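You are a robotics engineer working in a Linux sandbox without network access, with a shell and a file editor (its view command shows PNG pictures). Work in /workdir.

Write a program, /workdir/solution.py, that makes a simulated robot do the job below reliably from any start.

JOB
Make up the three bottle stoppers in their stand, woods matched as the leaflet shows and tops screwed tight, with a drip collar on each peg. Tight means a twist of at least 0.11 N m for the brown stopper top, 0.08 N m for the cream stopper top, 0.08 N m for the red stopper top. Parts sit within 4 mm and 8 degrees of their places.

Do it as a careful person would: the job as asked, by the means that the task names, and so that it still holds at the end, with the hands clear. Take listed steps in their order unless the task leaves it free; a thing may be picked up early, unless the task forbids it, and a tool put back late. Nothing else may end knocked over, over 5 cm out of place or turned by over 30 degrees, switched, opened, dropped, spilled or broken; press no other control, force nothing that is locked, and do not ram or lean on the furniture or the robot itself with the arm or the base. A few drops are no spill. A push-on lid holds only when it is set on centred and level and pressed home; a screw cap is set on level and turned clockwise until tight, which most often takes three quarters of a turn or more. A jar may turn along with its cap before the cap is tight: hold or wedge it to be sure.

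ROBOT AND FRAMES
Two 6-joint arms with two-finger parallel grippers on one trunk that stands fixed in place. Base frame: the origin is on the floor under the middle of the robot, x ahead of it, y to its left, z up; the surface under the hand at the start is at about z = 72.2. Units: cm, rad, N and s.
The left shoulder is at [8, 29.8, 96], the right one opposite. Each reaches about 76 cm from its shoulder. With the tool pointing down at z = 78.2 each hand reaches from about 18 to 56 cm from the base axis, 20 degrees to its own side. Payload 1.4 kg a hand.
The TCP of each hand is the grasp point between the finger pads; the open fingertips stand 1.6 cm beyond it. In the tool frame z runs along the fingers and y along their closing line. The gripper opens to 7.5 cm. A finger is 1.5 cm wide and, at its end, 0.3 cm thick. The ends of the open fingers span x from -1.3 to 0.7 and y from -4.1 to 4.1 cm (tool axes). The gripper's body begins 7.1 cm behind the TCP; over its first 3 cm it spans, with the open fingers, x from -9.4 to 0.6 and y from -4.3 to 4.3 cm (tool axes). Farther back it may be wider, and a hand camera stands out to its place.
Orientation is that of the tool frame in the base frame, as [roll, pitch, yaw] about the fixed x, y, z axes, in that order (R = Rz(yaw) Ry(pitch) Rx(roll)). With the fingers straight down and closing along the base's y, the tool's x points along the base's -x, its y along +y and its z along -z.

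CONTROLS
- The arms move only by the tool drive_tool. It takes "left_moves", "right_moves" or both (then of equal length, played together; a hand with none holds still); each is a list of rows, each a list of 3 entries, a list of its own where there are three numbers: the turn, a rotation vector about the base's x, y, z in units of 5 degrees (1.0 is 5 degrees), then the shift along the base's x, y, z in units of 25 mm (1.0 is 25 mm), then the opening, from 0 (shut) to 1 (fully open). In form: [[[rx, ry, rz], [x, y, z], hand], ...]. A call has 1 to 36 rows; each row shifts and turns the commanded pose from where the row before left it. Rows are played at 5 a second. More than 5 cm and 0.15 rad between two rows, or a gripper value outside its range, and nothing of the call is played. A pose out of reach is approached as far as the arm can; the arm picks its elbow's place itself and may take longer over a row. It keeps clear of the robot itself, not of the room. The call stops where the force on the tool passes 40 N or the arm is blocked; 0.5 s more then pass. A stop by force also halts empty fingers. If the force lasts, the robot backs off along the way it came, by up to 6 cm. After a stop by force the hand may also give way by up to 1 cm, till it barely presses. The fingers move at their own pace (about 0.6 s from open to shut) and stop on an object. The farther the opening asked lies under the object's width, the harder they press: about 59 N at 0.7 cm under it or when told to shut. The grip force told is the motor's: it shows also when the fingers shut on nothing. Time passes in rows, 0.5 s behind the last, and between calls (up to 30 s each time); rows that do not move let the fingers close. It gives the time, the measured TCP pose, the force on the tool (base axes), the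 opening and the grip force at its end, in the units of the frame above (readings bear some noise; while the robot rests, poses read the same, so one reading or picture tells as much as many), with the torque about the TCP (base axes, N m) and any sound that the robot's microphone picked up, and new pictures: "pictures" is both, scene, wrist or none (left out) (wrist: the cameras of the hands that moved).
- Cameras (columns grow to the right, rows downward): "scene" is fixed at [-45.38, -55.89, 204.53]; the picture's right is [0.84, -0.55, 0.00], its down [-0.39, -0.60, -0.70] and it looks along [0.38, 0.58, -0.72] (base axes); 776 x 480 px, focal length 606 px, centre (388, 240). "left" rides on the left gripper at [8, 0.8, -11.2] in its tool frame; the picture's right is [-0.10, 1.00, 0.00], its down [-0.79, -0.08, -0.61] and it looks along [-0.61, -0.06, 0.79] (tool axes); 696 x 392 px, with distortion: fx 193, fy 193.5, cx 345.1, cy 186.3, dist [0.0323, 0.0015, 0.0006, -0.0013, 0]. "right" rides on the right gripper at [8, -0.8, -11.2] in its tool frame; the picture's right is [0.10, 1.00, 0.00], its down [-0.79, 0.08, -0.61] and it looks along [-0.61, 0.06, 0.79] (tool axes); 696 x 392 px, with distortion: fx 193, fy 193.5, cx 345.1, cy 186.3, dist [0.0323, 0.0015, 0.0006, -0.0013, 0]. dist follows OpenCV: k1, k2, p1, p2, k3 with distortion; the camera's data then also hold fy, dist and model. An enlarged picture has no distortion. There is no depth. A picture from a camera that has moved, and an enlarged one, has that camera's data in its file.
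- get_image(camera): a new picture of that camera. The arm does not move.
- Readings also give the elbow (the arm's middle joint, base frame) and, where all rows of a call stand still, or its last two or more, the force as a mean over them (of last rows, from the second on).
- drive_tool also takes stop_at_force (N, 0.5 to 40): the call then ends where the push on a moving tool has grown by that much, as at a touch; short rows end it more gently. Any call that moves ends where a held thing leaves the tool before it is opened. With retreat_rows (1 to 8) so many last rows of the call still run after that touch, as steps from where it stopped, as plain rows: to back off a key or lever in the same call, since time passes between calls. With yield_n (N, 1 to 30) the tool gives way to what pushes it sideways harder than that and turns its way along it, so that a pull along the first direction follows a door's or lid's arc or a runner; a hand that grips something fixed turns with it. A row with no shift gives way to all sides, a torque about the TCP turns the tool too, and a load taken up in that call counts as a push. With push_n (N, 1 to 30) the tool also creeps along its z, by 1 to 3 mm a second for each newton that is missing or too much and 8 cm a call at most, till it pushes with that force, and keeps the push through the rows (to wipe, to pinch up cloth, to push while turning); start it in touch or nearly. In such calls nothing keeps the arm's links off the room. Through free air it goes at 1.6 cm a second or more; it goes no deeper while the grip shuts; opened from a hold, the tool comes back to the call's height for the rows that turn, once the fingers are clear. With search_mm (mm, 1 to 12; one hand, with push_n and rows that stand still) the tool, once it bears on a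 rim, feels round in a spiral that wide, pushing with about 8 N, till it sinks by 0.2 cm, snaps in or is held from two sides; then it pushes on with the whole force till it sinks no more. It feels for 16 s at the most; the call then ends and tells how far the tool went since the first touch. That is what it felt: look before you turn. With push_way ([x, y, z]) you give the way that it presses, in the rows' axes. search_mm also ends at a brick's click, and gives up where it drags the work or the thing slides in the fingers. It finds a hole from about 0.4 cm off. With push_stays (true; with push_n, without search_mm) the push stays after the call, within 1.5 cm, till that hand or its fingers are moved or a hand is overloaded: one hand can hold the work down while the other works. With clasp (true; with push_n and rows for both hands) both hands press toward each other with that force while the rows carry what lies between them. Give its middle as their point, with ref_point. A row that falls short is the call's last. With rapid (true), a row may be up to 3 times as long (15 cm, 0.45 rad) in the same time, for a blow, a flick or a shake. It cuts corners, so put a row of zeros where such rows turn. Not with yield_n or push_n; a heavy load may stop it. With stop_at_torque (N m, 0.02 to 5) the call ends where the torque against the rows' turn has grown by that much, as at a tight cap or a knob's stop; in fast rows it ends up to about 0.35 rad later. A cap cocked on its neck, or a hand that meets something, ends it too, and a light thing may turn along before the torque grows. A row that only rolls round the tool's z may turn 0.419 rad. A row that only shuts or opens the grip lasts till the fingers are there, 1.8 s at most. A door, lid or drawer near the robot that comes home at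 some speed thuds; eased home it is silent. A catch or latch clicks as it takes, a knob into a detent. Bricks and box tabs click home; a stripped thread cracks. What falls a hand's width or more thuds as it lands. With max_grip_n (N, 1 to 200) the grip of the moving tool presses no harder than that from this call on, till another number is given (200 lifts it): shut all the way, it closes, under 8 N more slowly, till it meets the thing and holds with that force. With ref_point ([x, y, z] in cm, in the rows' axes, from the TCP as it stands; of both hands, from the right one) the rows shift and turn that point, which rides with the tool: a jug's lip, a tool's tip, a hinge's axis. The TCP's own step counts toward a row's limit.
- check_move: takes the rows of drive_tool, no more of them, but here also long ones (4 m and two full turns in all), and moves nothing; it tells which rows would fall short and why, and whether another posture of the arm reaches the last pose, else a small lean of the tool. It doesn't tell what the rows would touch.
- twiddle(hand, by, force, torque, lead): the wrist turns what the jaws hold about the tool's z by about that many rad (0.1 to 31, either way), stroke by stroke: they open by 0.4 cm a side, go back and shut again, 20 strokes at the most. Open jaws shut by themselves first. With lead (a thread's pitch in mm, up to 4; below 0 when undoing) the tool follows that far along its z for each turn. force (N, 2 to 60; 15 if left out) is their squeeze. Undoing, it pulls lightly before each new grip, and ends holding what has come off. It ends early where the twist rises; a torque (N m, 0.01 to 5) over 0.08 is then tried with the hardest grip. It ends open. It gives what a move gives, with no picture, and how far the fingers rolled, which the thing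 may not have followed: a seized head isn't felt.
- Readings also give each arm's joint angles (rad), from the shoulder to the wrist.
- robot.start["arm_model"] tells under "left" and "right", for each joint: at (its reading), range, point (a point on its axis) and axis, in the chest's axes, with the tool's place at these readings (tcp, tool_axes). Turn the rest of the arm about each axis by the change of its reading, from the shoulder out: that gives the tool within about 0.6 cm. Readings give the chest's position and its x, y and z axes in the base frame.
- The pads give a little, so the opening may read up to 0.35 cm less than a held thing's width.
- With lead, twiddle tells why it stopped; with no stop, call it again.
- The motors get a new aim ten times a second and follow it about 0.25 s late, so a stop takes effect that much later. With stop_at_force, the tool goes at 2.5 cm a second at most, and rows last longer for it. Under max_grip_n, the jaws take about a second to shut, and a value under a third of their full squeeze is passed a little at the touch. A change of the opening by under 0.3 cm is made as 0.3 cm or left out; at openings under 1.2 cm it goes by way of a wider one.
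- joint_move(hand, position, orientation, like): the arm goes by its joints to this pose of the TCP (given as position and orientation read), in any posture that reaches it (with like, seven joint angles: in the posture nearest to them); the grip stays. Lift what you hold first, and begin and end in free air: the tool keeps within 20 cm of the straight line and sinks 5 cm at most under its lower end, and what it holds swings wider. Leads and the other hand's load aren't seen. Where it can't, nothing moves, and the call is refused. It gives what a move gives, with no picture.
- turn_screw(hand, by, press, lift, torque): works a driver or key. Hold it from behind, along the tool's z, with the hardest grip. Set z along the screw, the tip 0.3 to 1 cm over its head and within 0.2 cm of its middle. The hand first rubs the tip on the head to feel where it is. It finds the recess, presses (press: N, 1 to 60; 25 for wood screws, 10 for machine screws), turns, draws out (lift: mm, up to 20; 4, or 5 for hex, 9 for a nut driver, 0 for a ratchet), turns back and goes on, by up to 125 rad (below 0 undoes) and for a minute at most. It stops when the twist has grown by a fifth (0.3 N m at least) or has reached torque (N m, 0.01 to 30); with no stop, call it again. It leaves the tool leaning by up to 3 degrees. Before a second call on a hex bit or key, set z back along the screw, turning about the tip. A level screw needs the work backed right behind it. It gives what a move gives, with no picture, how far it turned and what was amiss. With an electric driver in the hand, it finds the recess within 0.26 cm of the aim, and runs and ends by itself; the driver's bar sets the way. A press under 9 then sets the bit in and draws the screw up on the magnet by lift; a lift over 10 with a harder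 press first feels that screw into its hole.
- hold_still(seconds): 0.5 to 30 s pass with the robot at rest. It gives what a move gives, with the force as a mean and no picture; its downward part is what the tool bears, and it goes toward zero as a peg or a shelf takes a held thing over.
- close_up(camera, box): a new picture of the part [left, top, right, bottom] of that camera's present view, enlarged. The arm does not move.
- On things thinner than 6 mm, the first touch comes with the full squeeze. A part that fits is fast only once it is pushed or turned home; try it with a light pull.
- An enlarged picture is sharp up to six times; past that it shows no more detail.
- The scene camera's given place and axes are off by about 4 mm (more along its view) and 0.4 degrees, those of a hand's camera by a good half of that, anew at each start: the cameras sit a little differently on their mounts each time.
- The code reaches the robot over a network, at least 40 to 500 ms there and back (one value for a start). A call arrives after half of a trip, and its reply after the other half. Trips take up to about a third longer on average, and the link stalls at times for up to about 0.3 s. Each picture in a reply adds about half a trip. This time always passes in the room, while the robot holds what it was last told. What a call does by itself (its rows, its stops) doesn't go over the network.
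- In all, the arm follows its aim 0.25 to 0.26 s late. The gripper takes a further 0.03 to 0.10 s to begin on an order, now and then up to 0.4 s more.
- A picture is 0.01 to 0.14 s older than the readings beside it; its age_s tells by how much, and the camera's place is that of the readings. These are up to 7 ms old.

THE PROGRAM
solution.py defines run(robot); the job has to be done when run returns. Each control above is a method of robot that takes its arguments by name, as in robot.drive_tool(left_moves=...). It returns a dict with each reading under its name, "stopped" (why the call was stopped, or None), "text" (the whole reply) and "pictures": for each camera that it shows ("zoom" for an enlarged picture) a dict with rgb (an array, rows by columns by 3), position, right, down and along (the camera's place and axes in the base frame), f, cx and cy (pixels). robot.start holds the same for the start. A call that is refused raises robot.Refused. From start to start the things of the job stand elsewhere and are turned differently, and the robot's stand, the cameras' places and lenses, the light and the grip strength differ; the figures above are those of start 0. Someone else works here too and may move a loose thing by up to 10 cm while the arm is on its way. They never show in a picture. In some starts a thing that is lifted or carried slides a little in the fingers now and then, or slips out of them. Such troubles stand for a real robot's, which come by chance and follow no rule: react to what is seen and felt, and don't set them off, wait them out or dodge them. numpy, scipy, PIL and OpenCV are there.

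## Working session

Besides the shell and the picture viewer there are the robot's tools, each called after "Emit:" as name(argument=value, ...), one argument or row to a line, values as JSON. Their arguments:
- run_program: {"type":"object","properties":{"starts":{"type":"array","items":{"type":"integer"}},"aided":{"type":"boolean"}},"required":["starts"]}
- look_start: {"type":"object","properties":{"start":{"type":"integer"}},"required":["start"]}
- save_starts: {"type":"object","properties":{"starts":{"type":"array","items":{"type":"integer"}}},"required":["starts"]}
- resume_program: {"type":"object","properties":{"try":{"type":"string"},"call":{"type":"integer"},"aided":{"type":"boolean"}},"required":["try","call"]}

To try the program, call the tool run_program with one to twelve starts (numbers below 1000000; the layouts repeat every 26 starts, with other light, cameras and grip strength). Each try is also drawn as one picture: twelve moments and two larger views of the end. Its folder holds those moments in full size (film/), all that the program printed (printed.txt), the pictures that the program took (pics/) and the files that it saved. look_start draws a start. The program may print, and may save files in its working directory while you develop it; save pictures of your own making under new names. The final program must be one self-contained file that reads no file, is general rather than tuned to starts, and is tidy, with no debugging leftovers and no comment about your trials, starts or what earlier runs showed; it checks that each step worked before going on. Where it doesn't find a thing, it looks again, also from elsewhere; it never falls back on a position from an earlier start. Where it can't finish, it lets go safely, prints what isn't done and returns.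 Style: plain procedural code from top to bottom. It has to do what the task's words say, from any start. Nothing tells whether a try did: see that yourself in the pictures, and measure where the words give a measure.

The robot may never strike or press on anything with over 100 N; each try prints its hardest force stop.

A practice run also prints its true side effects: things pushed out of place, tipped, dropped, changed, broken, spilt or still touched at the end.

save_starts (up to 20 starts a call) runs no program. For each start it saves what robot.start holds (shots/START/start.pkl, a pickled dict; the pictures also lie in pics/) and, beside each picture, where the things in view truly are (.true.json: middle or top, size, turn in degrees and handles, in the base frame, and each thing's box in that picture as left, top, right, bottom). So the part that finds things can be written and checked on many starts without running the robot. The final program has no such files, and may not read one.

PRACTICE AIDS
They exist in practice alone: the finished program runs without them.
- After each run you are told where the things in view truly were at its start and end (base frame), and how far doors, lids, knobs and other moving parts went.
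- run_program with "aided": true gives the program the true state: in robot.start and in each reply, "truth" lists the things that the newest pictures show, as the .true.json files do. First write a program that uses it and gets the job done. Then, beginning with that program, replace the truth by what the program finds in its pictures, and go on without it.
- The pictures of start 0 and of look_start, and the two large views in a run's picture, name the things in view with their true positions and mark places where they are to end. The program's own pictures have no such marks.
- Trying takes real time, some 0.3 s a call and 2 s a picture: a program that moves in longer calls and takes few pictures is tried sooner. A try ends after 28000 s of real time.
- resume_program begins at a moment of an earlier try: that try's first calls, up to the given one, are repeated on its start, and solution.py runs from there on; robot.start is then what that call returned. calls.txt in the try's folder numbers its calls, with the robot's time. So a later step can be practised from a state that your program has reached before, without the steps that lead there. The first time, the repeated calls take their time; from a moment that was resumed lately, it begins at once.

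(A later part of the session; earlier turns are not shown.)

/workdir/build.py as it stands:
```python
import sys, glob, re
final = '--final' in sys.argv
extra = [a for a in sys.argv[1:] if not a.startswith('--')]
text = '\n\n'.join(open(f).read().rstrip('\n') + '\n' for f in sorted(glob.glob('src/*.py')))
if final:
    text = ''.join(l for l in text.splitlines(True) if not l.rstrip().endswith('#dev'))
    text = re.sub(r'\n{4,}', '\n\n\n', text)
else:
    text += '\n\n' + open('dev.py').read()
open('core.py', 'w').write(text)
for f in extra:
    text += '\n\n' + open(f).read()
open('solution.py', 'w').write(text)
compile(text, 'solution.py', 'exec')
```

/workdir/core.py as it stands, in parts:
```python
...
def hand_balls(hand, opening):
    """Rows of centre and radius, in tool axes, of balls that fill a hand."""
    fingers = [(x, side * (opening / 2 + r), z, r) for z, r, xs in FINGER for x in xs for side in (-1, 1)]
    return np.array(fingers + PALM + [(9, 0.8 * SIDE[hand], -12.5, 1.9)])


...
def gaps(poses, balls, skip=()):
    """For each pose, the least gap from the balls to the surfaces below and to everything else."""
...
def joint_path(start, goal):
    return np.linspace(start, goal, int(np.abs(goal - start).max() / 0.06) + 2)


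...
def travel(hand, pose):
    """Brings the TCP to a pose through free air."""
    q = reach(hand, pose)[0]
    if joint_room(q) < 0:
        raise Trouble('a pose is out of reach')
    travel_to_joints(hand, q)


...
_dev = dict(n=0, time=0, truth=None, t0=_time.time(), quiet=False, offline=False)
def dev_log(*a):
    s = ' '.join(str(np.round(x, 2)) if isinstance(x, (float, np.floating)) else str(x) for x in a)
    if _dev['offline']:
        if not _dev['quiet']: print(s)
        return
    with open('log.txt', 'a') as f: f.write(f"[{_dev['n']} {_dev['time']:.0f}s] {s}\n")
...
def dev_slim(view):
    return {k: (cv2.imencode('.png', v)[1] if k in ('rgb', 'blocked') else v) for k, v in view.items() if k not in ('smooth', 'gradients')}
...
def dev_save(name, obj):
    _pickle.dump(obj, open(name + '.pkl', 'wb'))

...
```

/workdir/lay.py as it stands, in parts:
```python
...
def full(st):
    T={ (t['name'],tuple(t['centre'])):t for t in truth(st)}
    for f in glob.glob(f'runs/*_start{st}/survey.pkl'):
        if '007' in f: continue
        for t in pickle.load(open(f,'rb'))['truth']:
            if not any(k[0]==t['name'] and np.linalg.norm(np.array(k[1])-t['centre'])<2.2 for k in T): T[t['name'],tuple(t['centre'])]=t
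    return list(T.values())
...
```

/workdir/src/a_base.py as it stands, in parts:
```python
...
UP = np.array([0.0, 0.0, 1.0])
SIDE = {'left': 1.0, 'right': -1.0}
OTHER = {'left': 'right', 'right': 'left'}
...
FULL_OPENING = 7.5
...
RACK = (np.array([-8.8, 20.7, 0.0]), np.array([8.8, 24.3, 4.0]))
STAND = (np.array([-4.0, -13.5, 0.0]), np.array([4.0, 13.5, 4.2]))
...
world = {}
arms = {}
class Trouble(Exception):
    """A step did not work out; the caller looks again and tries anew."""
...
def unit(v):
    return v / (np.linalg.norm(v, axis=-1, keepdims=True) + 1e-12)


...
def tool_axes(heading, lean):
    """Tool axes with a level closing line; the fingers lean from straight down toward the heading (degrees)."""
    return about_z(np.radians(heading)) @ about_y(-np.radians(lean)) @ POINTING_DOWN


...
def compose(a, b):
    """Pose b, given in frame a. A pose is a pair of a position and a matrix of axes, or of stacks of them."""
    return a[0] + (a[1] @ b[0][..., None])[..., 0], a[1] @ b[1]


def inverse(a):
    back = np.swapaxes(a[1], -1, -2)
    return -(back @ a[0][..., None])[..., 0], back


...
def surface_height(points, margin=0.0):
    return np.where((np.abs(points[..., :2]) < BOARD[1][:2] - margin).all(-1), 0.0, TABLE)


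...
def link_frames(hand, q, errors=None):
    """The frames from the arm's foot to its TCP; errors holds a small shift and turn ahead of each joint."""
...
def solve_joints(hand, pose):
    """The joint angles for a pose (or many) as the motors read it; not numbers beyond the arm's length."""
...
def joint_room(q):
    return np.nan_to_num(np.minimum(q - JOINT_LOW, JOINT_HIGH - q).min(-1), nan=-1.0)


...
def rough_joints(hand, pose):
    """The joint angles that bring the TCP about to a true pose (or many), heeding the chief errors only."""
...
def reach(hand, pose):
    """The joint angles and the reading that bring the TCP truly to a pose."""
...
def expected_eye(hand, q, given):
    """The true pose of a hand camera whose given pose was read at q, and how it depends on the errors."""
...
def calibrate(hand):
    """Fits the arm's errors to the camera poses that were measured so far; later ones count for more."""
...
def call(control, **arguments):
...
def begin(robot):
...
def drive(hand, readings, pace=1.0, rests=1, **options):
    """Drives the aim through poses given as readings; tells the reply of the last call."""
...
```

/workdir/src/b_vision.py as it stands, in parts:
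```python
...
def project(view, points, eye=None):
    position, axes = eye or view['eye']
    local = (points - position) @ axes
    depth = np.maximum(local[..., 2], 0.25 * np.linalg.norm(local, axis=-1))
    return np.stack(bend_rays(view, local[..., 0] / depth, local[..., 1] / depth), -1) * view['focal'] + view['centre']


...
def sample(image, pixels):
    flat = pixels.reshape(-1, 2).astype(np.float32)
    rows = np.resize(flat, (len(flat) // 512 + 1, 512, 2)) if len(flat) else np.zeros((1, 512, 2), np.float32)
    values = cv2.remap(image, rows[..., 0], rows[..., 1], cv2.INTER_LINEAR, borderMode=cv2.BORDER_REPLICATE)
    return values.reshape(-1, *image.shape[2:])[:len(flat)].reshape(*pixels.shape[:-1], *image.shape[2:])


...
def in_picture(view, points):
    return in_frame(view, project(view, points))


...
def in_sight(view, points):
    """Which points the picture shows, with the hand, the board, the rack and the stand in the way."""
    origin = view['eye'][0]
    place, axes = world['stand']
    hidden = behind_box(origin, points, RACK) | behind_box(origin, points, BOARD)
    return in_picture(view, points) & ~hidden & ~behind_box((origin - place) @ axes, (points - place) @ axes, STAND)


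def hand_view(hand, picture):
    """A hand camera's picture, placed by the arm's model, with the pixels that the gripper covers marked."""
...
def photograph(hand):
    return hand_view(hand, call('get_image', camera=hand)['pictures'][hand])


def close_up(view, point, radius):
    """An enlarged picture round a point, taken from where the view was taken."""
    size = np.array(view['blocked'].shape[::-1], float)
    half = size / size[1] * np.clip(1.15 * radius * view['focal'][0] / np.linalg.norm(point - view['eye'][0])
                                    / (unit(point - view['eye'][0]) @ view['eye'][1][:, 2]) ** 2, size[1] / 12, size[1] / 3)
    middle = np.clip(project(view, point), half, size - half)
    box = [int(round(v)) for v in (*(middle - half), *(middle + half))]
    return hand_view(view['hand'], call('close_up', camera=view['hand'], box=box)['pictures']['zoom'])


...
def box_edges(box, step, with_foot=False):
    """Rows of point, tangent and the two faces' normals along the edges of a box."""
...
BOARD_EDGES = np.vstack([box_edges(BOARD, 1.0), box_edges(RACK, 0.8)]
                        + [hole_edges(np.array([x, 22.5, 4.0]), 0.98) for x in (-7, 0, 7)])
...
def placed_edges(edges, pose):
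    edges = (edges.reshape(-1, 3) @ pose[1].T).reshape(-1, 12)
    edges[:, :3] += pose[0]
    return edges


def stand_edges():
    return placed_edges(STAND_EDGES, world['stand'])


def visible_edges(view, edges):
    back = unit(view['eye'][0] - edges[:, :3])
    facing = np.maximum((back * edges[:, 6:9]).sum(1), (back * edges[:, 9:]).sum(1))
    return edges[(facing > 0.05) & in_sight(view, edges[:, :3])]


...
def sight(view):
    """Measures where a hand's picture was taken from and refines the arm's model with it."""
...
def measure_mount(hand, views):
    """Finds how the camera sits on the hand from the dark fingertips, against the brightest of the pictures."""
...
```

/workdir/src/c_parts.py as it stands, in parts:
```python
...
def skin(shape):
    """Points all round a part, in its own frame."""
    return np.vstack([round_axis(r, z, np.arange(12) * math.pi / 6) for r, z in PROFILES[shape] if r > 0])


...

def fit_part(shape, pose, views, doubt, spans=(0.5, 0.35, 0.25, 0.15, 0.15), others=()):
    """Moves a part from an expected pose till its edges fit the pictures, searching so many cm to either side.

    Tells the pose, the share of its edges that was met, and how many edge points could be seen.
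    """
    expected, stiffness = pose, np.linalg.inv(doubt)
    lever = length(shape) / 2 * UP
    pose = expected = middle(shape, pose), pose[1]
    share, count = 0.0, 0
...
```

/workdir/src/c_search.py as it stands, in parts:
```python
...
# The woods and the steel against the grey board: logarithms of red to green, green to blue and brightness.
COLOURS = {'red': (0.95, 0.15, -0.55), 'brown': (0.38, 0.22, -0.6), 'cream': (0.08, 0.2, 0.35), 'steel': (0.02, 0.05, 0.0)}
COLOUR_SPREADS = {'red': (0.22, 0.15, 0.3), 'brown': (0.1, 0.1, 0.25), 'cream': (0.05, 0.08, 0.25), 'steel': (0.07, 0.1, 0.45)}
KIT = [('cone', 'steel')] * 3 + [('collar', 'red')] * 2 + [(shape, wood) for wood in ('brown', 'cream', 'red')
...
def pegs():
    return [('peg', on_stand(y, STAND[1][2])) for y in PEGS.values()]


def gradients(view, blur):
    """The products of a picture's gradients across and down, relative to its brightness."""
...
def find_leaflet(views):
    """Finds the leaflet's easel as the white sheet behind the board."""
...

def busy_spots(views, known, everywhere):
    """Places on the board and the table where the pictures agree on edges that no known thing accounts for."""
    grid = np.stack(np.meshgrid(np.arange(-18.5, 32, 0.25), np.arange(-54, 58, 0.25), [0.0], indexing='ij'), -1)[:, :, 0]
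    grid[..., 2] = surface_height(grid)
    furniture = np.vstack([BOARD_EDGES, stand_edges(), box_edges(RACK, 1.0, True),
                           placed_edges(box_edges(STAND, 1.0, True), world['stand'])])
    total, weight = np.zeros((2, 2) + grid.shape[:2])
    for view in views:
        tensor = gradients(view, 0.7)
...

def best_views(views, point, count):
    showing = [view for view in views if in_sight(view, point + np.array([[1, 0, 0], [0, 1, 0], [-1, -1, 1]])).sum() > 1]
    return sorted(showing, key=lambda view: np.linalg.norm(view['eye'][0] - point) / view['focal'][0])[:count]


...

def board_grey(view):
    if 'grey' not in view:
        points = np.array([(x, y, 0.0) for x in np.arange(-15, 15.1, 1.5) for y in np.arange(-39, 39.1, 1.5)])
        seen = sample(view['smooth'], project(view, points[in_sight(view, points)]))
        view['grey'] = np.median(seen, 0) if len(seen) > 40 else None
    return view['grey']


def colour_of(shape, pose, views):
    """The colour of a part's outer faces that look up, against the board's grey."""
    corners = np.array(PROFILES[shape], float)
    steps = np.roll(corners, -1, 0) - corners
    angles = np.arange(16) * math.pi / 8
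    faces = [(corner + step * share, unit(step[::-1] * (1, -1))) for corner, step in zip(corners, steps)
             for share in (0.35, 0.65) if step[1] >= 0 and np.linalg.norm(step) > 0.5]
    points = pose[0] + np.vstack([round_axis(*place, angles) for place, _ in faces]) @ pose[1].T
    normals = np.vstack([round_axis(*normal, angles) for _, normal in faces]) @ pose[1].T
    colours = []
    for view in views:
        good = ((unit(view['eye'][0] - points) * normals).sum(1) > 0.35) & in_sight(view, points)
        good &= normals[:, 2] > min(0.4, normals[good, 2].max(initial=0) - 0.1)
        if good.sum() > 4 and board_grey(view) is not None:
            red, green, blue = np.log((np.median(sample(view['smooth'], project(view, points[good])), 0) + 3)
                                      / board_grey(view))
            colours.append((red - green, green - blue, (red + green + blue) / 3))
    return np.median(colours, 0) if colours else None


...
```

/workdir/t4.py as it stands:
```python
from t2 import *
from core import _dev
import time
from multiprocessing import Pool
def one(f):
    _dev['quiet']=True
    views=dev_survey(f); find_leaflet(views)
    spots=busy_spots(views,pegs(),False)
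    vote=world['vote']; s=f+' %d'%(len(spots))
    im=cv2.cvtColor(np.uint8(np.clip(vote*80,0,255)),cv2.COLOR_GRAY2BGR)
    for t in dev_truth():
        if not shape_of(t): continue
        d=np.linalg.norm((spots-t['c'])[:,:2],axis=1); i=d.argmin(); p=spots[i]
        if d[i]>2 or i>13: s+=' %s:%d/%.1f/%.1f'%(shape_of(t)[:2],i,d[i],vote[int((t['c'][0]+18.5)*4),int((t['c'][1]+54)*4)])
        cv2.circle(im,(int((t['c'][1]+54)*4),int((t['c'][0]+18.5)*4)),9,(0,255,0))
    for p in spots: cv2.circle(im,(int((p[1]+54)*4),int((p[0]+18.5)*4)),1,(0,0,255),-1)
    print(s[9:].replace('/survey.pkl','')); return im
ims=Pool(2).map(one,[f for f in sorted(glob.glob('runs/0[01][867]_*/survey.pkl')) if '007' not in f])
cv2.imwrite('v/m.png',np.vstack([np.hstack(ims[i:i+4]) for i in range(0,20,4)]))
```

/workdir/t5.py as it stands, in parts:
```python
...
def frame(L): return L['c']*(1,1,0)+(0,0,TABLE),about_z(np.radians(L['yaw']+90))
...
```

View /workdir/v/m.png

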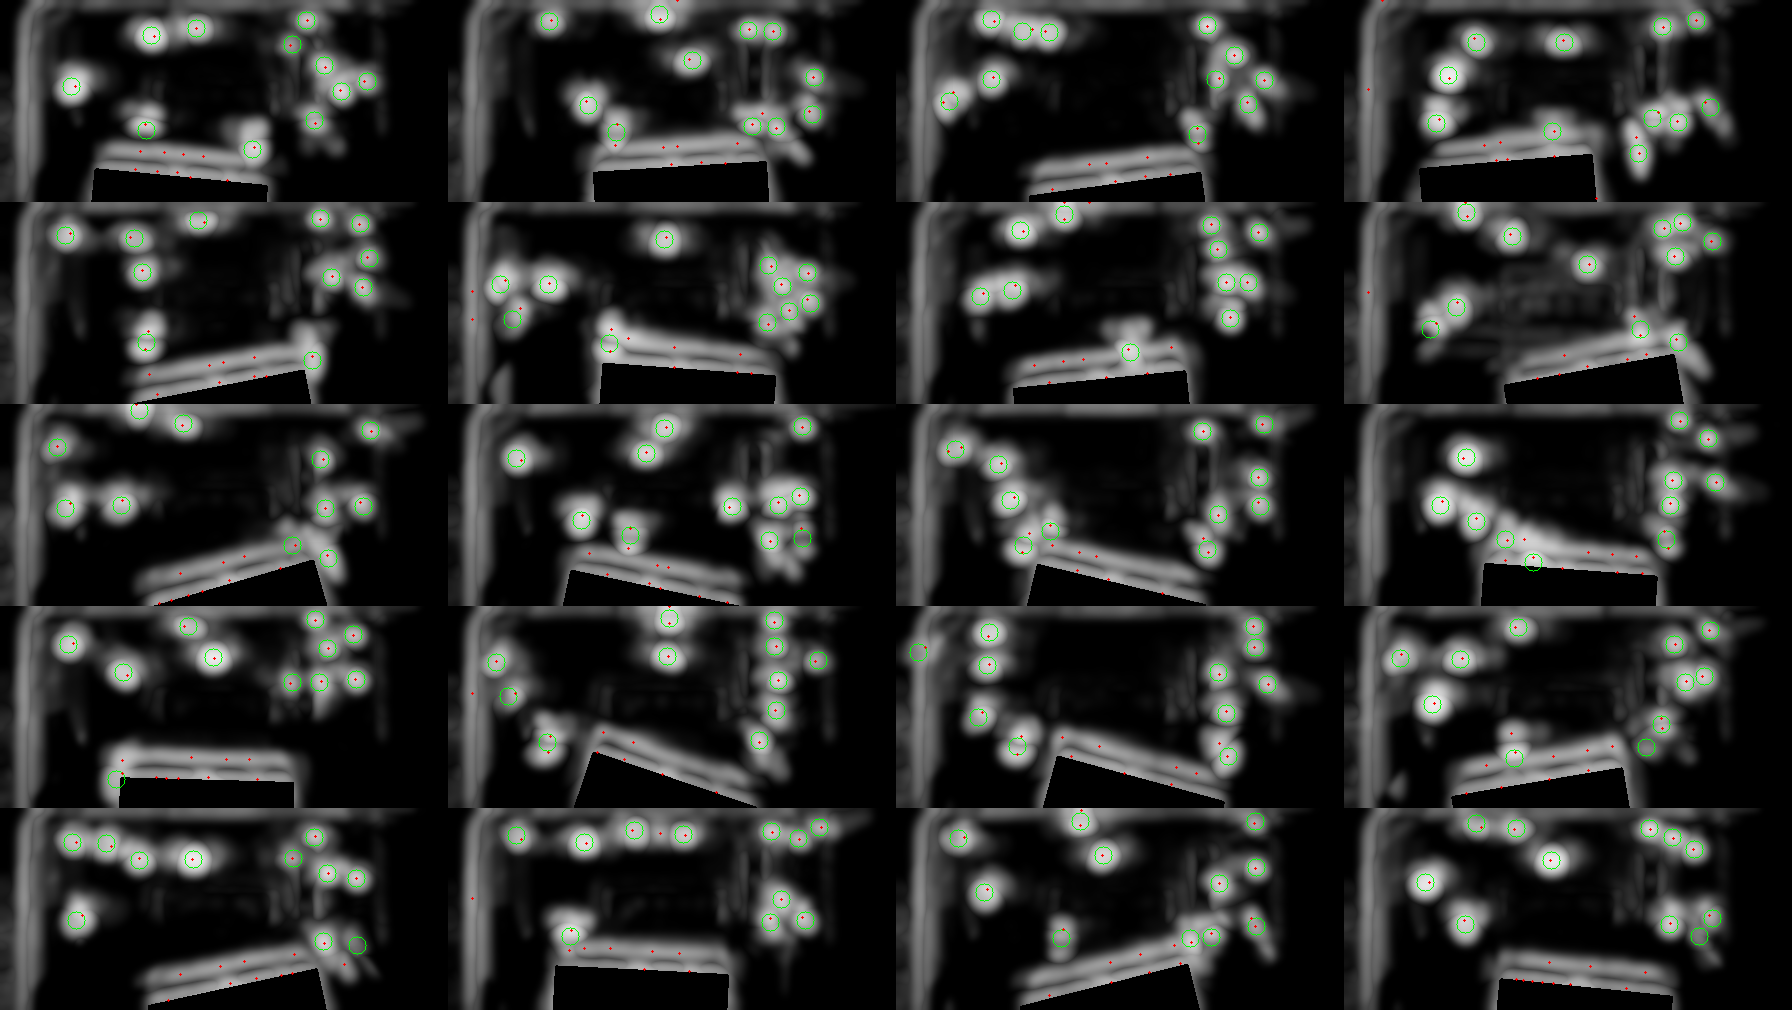

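```bash
cd /workdir; python - <<'E'
s=open('src/c_search.py').read()
a=s.index("def busy_spots"); b=s.index("def best_views")
s=s[:a]+'''def busy_pixels(view, known):
    """Where a picture shows edges that no known thing accounts for, and where it can't tell."""
    tensor = gradients(view, 0.7)
    busy = np.clip(np.sqrt(tensor[..., 0] + tensor[..., 2]) / 8 - 0.6, 0, 1)
    edges = visible_edges(view, np.vstack([BOARD_EDGES, stand_edges(), box_edges(RACK, 1.0, True),
                                           placed_edges(box_edges(STAND, 1.0, True), world['stand'])]))
    for a, b in zip(*[np.int32(np.rint(project(view, edges[:, :3] + way * edges[:, 3:6]))) for way in (-0.55, 0.55)]):
        cv2.line(busy, a, b, 0, 5)
    covered = view['blocked'].copy()
    solids = [pose[0] + skin(shape) @ pose[1].T for shape, pose in known]
    if world['leaflet'] is not None:
        sheet = np.array([(0, y, z) for y in np.linspace(-21.3, 21.3, 9) for z in (-0.9, 5, 10, 15)])
        solids.append(world['leaflet'][0] + sheet @ world['leaflet'][1].T)
    for points in solids:
        ahead = points[unit(points - view['eye'][0]) @ view['eye'][1][:, 2] > 0.3]
        if len(ahead) > 2:
            cv2.fillConvexPoly(covered, cv2.convexHull(np.int32(np.rint(project(view, ahead)))), 255)
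    busy[cv2.dilate(covered, np.ones((7, 7), np.uint8)) > 0] = 0
    return busy, covered


def busy_spots(views, known):
    """Places on the board and the table where the pictures agree on something lying or standing, the surest first."""
    grid = np.stack(np.meshgrid(np.arange(-18.5, 32, 0.25), np.arange(-52, 58, 0.25), [0.0], indexing='ij'), -1)[:, :, 0]
    grid[..., 2] = surface_height(grid)
    total, weight = np.zeros((2, 3) + grid.shape[:2])
    for view in views:
        busy, covered = busy_pixels(view, known)
        for level, height in enumerate((1.3, 3.5, 6.3)):
            points = grid + height * UP
            pixels, far = project(view, points), np.linalg.norm(points - view['eye'][0], axis=-1)
            seen = np.float32(in_sight(view, points) & (far < 55) & (sample(covered, pixels) == 0))
            shown = cv2.GaussianBlur(seen, (0, 0), 5)
            density = cv2.GaussianBlur(sample(busy, pixels) * seen, (0, 0), 5) / (shown + 0.01) * 25 / far
            trust = shown ** 3 * (25 / far) ** 2
            total[level] += trust * np.log(1 + density / 0.02)
            weight[level] += trust
    low, half_way, high = total / (weight + 0.2)
    vote = np.float32(np.maximum(low, 1.1 * np.minimum(half_way, high)))
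    vote -= 0.8 * np.maximum(*[cv2.morphologyEx(vote, cv2.MORPH_OPEN, np.ones(line, np.uint8)) for line in ((1, 99), (99, 1))])
    world['vote'] = vote  #dev
    peaks = (vote == cv2.dilate(vote, np.ones((13, 13), np.uint8))) & (vote > 0.5)
    return list(grid[peaks][np.argsort(-vote[peaks])] + 1.4 * UP)


'''+s[b:]
s=s.replace('''COLOURS = {'red': (0.95, 0.15, -0.55), 'brown': (0.38, 0.22, -0.6), 'cream': (0.08, 0.2, 0.35), 'steel': (0.02, 0.05, 0.0)}
COLOUR_SPREADS = {'red': (0.22, 0.15, 0.3), 'brown': (0.1, 0.1, 0.25), 'cream': (0.05, 0.08, 0.25), 'steel': (0.07, 0.1, 0.45)}''',
'''COLOURS = {'red': (0.72, 0.18, -0.45), 'brown': (0.3, 0.2, -0.57), 'cream': (0.06, 0.11, 0.35), 'steel': (0.03, 0.0, -0.2)}
COLOUR_SPREADS = {'red': (0.13, 0.1, 0.2), 'brown': (0.06, 0.08, 0.2), 'cream': (0.04, 0.05, 0.17), 'steel': (0.06, 0.07, 0.4)}''')
open('src/c_search.py','w').write(s)
s=open('src/c_parts.py').read()
s=s.replace("spans=(0.5, 0.35, 0.25, 0.15, 0.15)","spans=(0.5, 0.5, 0.4, 0.3, 0.25, 0.2, 0.15, 0.15)")
open('src/c_parts.py','w').write(s)
s=open('src/b_vision.py').read()
s=s.replace("""    return hand_view(view['hand'], call('close_up', camera=view['hand'], box=box)['pictures']['zoom'])""",
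"""    zoom = hand_view(view['hand'], call('close_up', camera=view['hand'], box=box)['pictures']['zoom'])
    return dict(zoom, grey=board_grey(view))""")
s2=open('src/c_search.py').read()
a=s2.index("def board_grey"); b=s2.index("def colour_of")
s=s.replace("def close_up",s2[a:b]+"def close_up")
open('src/c_search.py','w').write(s2[:a]+s2[b:])
open('src/b_vision.py','w').write(s)
E
cat > src/e_looking.py <<'E'
# ---------------------------------------------------------------- looking round

# For the left arm, mirrored for the right: x, y, z, heading and lean; the first in the base frame.
PARKED = (22, 48, 97, 35, 0)
FIRST_LOOKS = [(33, 17, 97, -15, 8), (30, 8, 97, -30, 5), (36, 26, 97, -25, 15), (28, 22, 101, 10, 10), (36, 6, 99, -50, 15)]
ROUND = [(-12, 28, 19, -5, -8), (-3, 35, 18, -35, 0), (4, 27, 18, -10, 5), (3, 16, 18, 35, 10), (4, 5, 19, -25, 10),
         (-7, 6, 20, -70, 0), (-9, 18, 20, 55, 0)]


def mirrored(hand, x, y, z, heading, lean):
    return np.array([x, y * SIDE[hand], z], float), tool_axes(heading * SIDE[hand], lean)


def swing_to(hand, q):
    """Goes straight by the joints, high above everything."""
    drive(hand, list(zip(*link_frames(hand, joint_path(arms[hand]['q'], q)[1:])[-1])))


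def park(hand):
    q = solve_joints(hand, mirrored(hand, *PARKED))
    if np.abs(q - arms[hand]['q']).max() > 0.1:
        (travel_to_joints if arms[hand]['sightings'] else swing_to)(hand, q)


def look(hand):
    view = photograph(hand)
    view['sighted'] = sight(view)
    return view


def find_board(hand):
    for place in FIRST_LOOKS:
        swing_to(hand, solve_joints(hand, mirrored(hand, *place)))
        view = look(hand)
        if view['sighted']:
            return view
    raise Trouble('the parts board was not found')


def look_round(hand):
    """Wide pictures of the hand's half of the board."""
    park(OTHER[hand])
    views = [] if arms[hand]['sightings'] else [find_board(hand)]
    for x, y, z, heading, lean in ROUND:
        poses = [mirrored(hand, x, y, z, heading, lean + more) for more in range(0, 50, 5)]
        for pose in [pose for pose in poses if joint_room(reach(hand, pose)[0]) > 0.05][:1]:
            travel(hand, pose)
            views.append(look(hand))
    arms[hand]['sample view'] = views[-1]
    return views


def refresh(views):
    for view in views:
        view['eye'] = expected_eye(view['hand'], view['q'], view['given'])[0]


def viewpoints(hand):
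    """Reachable poses clear of everything, each with the view that the camera would have."""
    x, y, heading, lean = np.array(list(itertools.product(range(-18, 15, 8), range(-6, 45, 8), range(-90, 91, 30),
                                                          (-12, 8, 28)))).T
    poses = np.c_[x, y * SIDE[hand], np.full(len(x), 16.0)], tool_axes(heading, lean)
    q = rough_joints(hand, poses)
    usable = (joint_room(q) > 0.1) & (np.minimum(*gaps(poses, hand_balls(hand, FULL_OPENING))) > 4)
    model = arms[hand]['sample view']
    mount = compose(inverse(model['tool']), model['eye'])
    return [(pose, angles, dict(model, eye=compose(pose, mount)))
            for pose, angles in zip(zip(poses[0][usable], poses[1][usable]), q[usable])]


def inspect(hand, spots, times=3, enlarge=True):
    """Pictures of each spot from several sides."""
    if not spots:
        return []
    park(OTHER[hand])
    spots = np.array(spots)
    corners = spots[:, None] + np.array([[2.5, 0, 0], [-2.5, 0, 0], [0, 2.5, 0], [0, -2.5, 0], [0, 0, 4]])
    choices = viewpoints(hand)
    backs = np.array([view['eye'][0] for _, _, view in choices])[:, None] - spots
    far, backs = np.linalg.norm(backs, axis=2), unit(backs)
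    worth = np.array([(in_picture(view, corners).all(1) & in_sight(view, spots + 0.5 * UP)) for _, _, view in choices])
    worth = worth * np.minimum(1, 28 / far) * (0.4 + 0.6 * backs[..., 2]) * (far < 45)
    seen, views = np.zeros(len(spots)), []
    for _ in range(3 * times):
        gains = worth * (seen < times)
        ways = np.array([np.abs(q - arms[hand]['q']).max() for _, q, _ in choices])
        best = (gains.sum(1) / (1 + 0.15 * ways)).argmax()
        if gains[best].max() < 0.15:
            break
        travel(hand, choices[best][0])
        views.append(look(hand))
        wide, zooms = views[-1], []
        for i in np.nonzero(gains[best] > 0.15)[0]:
            if enlarge and not any(in_picture(zoom, corners[i]).all() for zoom in zooms):
                zooms.append(close_up(wide, spots[i] + UP, 5.0))
            seen[i] += 1
            worth[:, i] *= np.minimum(1, np.linalg.norm(backs[:, i] - backs[best, i], axis=1) / 0.55)
        views += zooms
    return views
E
cat > exp8.py <<'E'
def run(robot):
    begin(robot)
    truth = {}
    old = dev_call
    def note(c, a, r):
        old(c, a, r)
        for t in _dev['truth'] or []:
            for k in [k for k in truth if k[0] == t['name'] and np.linalg.norm(np.subtract(k[1], t['centre'])) < 2]: del truth[k]
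            truth[t['name'], tuple(t['centre'])] = t
    globals()['dev_call'] = note
    views = look_round('left')
    measure_mount('left', views)
    arms['right'].update(foot=arms['left']['errors'][0].copy(), foot_spread=np.array([1.5,1.5,.7,.008,.008,.02])); calibrate('right')
    more = look_round('right')
    measure_mount('right', more)
    views += more
    refresh(views)
    find_leaflet(views)
    spots = busy_spots(views, pegs())[:13]
    dev_log('spots', np.array(spots)[:, :2].tolist())
    more = inspect('right', [s for s in spots if s[1] < 0]) + inspect('left', [s for s in spots if s[1] >= 0])
    refresh(views + more)
    dev_log('views', len(views), len(more))
    for a in arms.values(): a['sample view'] = dev_slim(a['sample view'])
    dev_save('survey', dict(views=[dev_slim(v) for v in views], more=[dev_slim(v) for v in more], spots=spots, arms=arms, truth=list(truth.values())))
E
python build.py exp8.py; sed -i 's/busy_spots(views,pegs(),False)/np.array(busy_spots(views,pegs()))/; s/(t\[.c.\]\[1\]+54)/(t["c"][1]+52)/g; s/p\[1\]+54/p[1]+52/; s/for p in spots:/for p in spots[:13]:/; s/i>13/i>12/' t4.py; export OMP_NUM_THREADS=1; python t4.py
```

```text
start3 30 ri:13/0.2/2.0
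start10 27
start12 28 co:13/0.8/1.7 re:8/2.9/1.6
start18 25 co:13/2.5/0.8 co:5/2.7/2.1 cr:10/2.7/1.6 re:11/2.0/1.9
start19 32 co:4/2.2/1.7 br:9/2.0/2.2
start20 33 ri:15/1.9/1.1 cr:6/2.4/0.6
start25 34 co:11/2.1/1.9
start13 28 co:0/2.6/2.5
start16 25
start0 25 co:11/2.3/1.7
start1 25 co:3/2.1/2.1
start2 22 ri:13/1.2/1.7 br:9/3.2/2.1 cr:11/2.1/2.0
start14 22 ri:2/5.7/2.0
start15 29
start17 27 ri:13/1.0/1.5
start22 24
start23 30 ri:13/0.4/1.4 co:1/2.2/1.9 cr:5/2.1/1.6
start24 30 co:9/2.1/1.9 br:14/2.3/0.6
start5 23 re:5/2.4/2.0
start7 26
```

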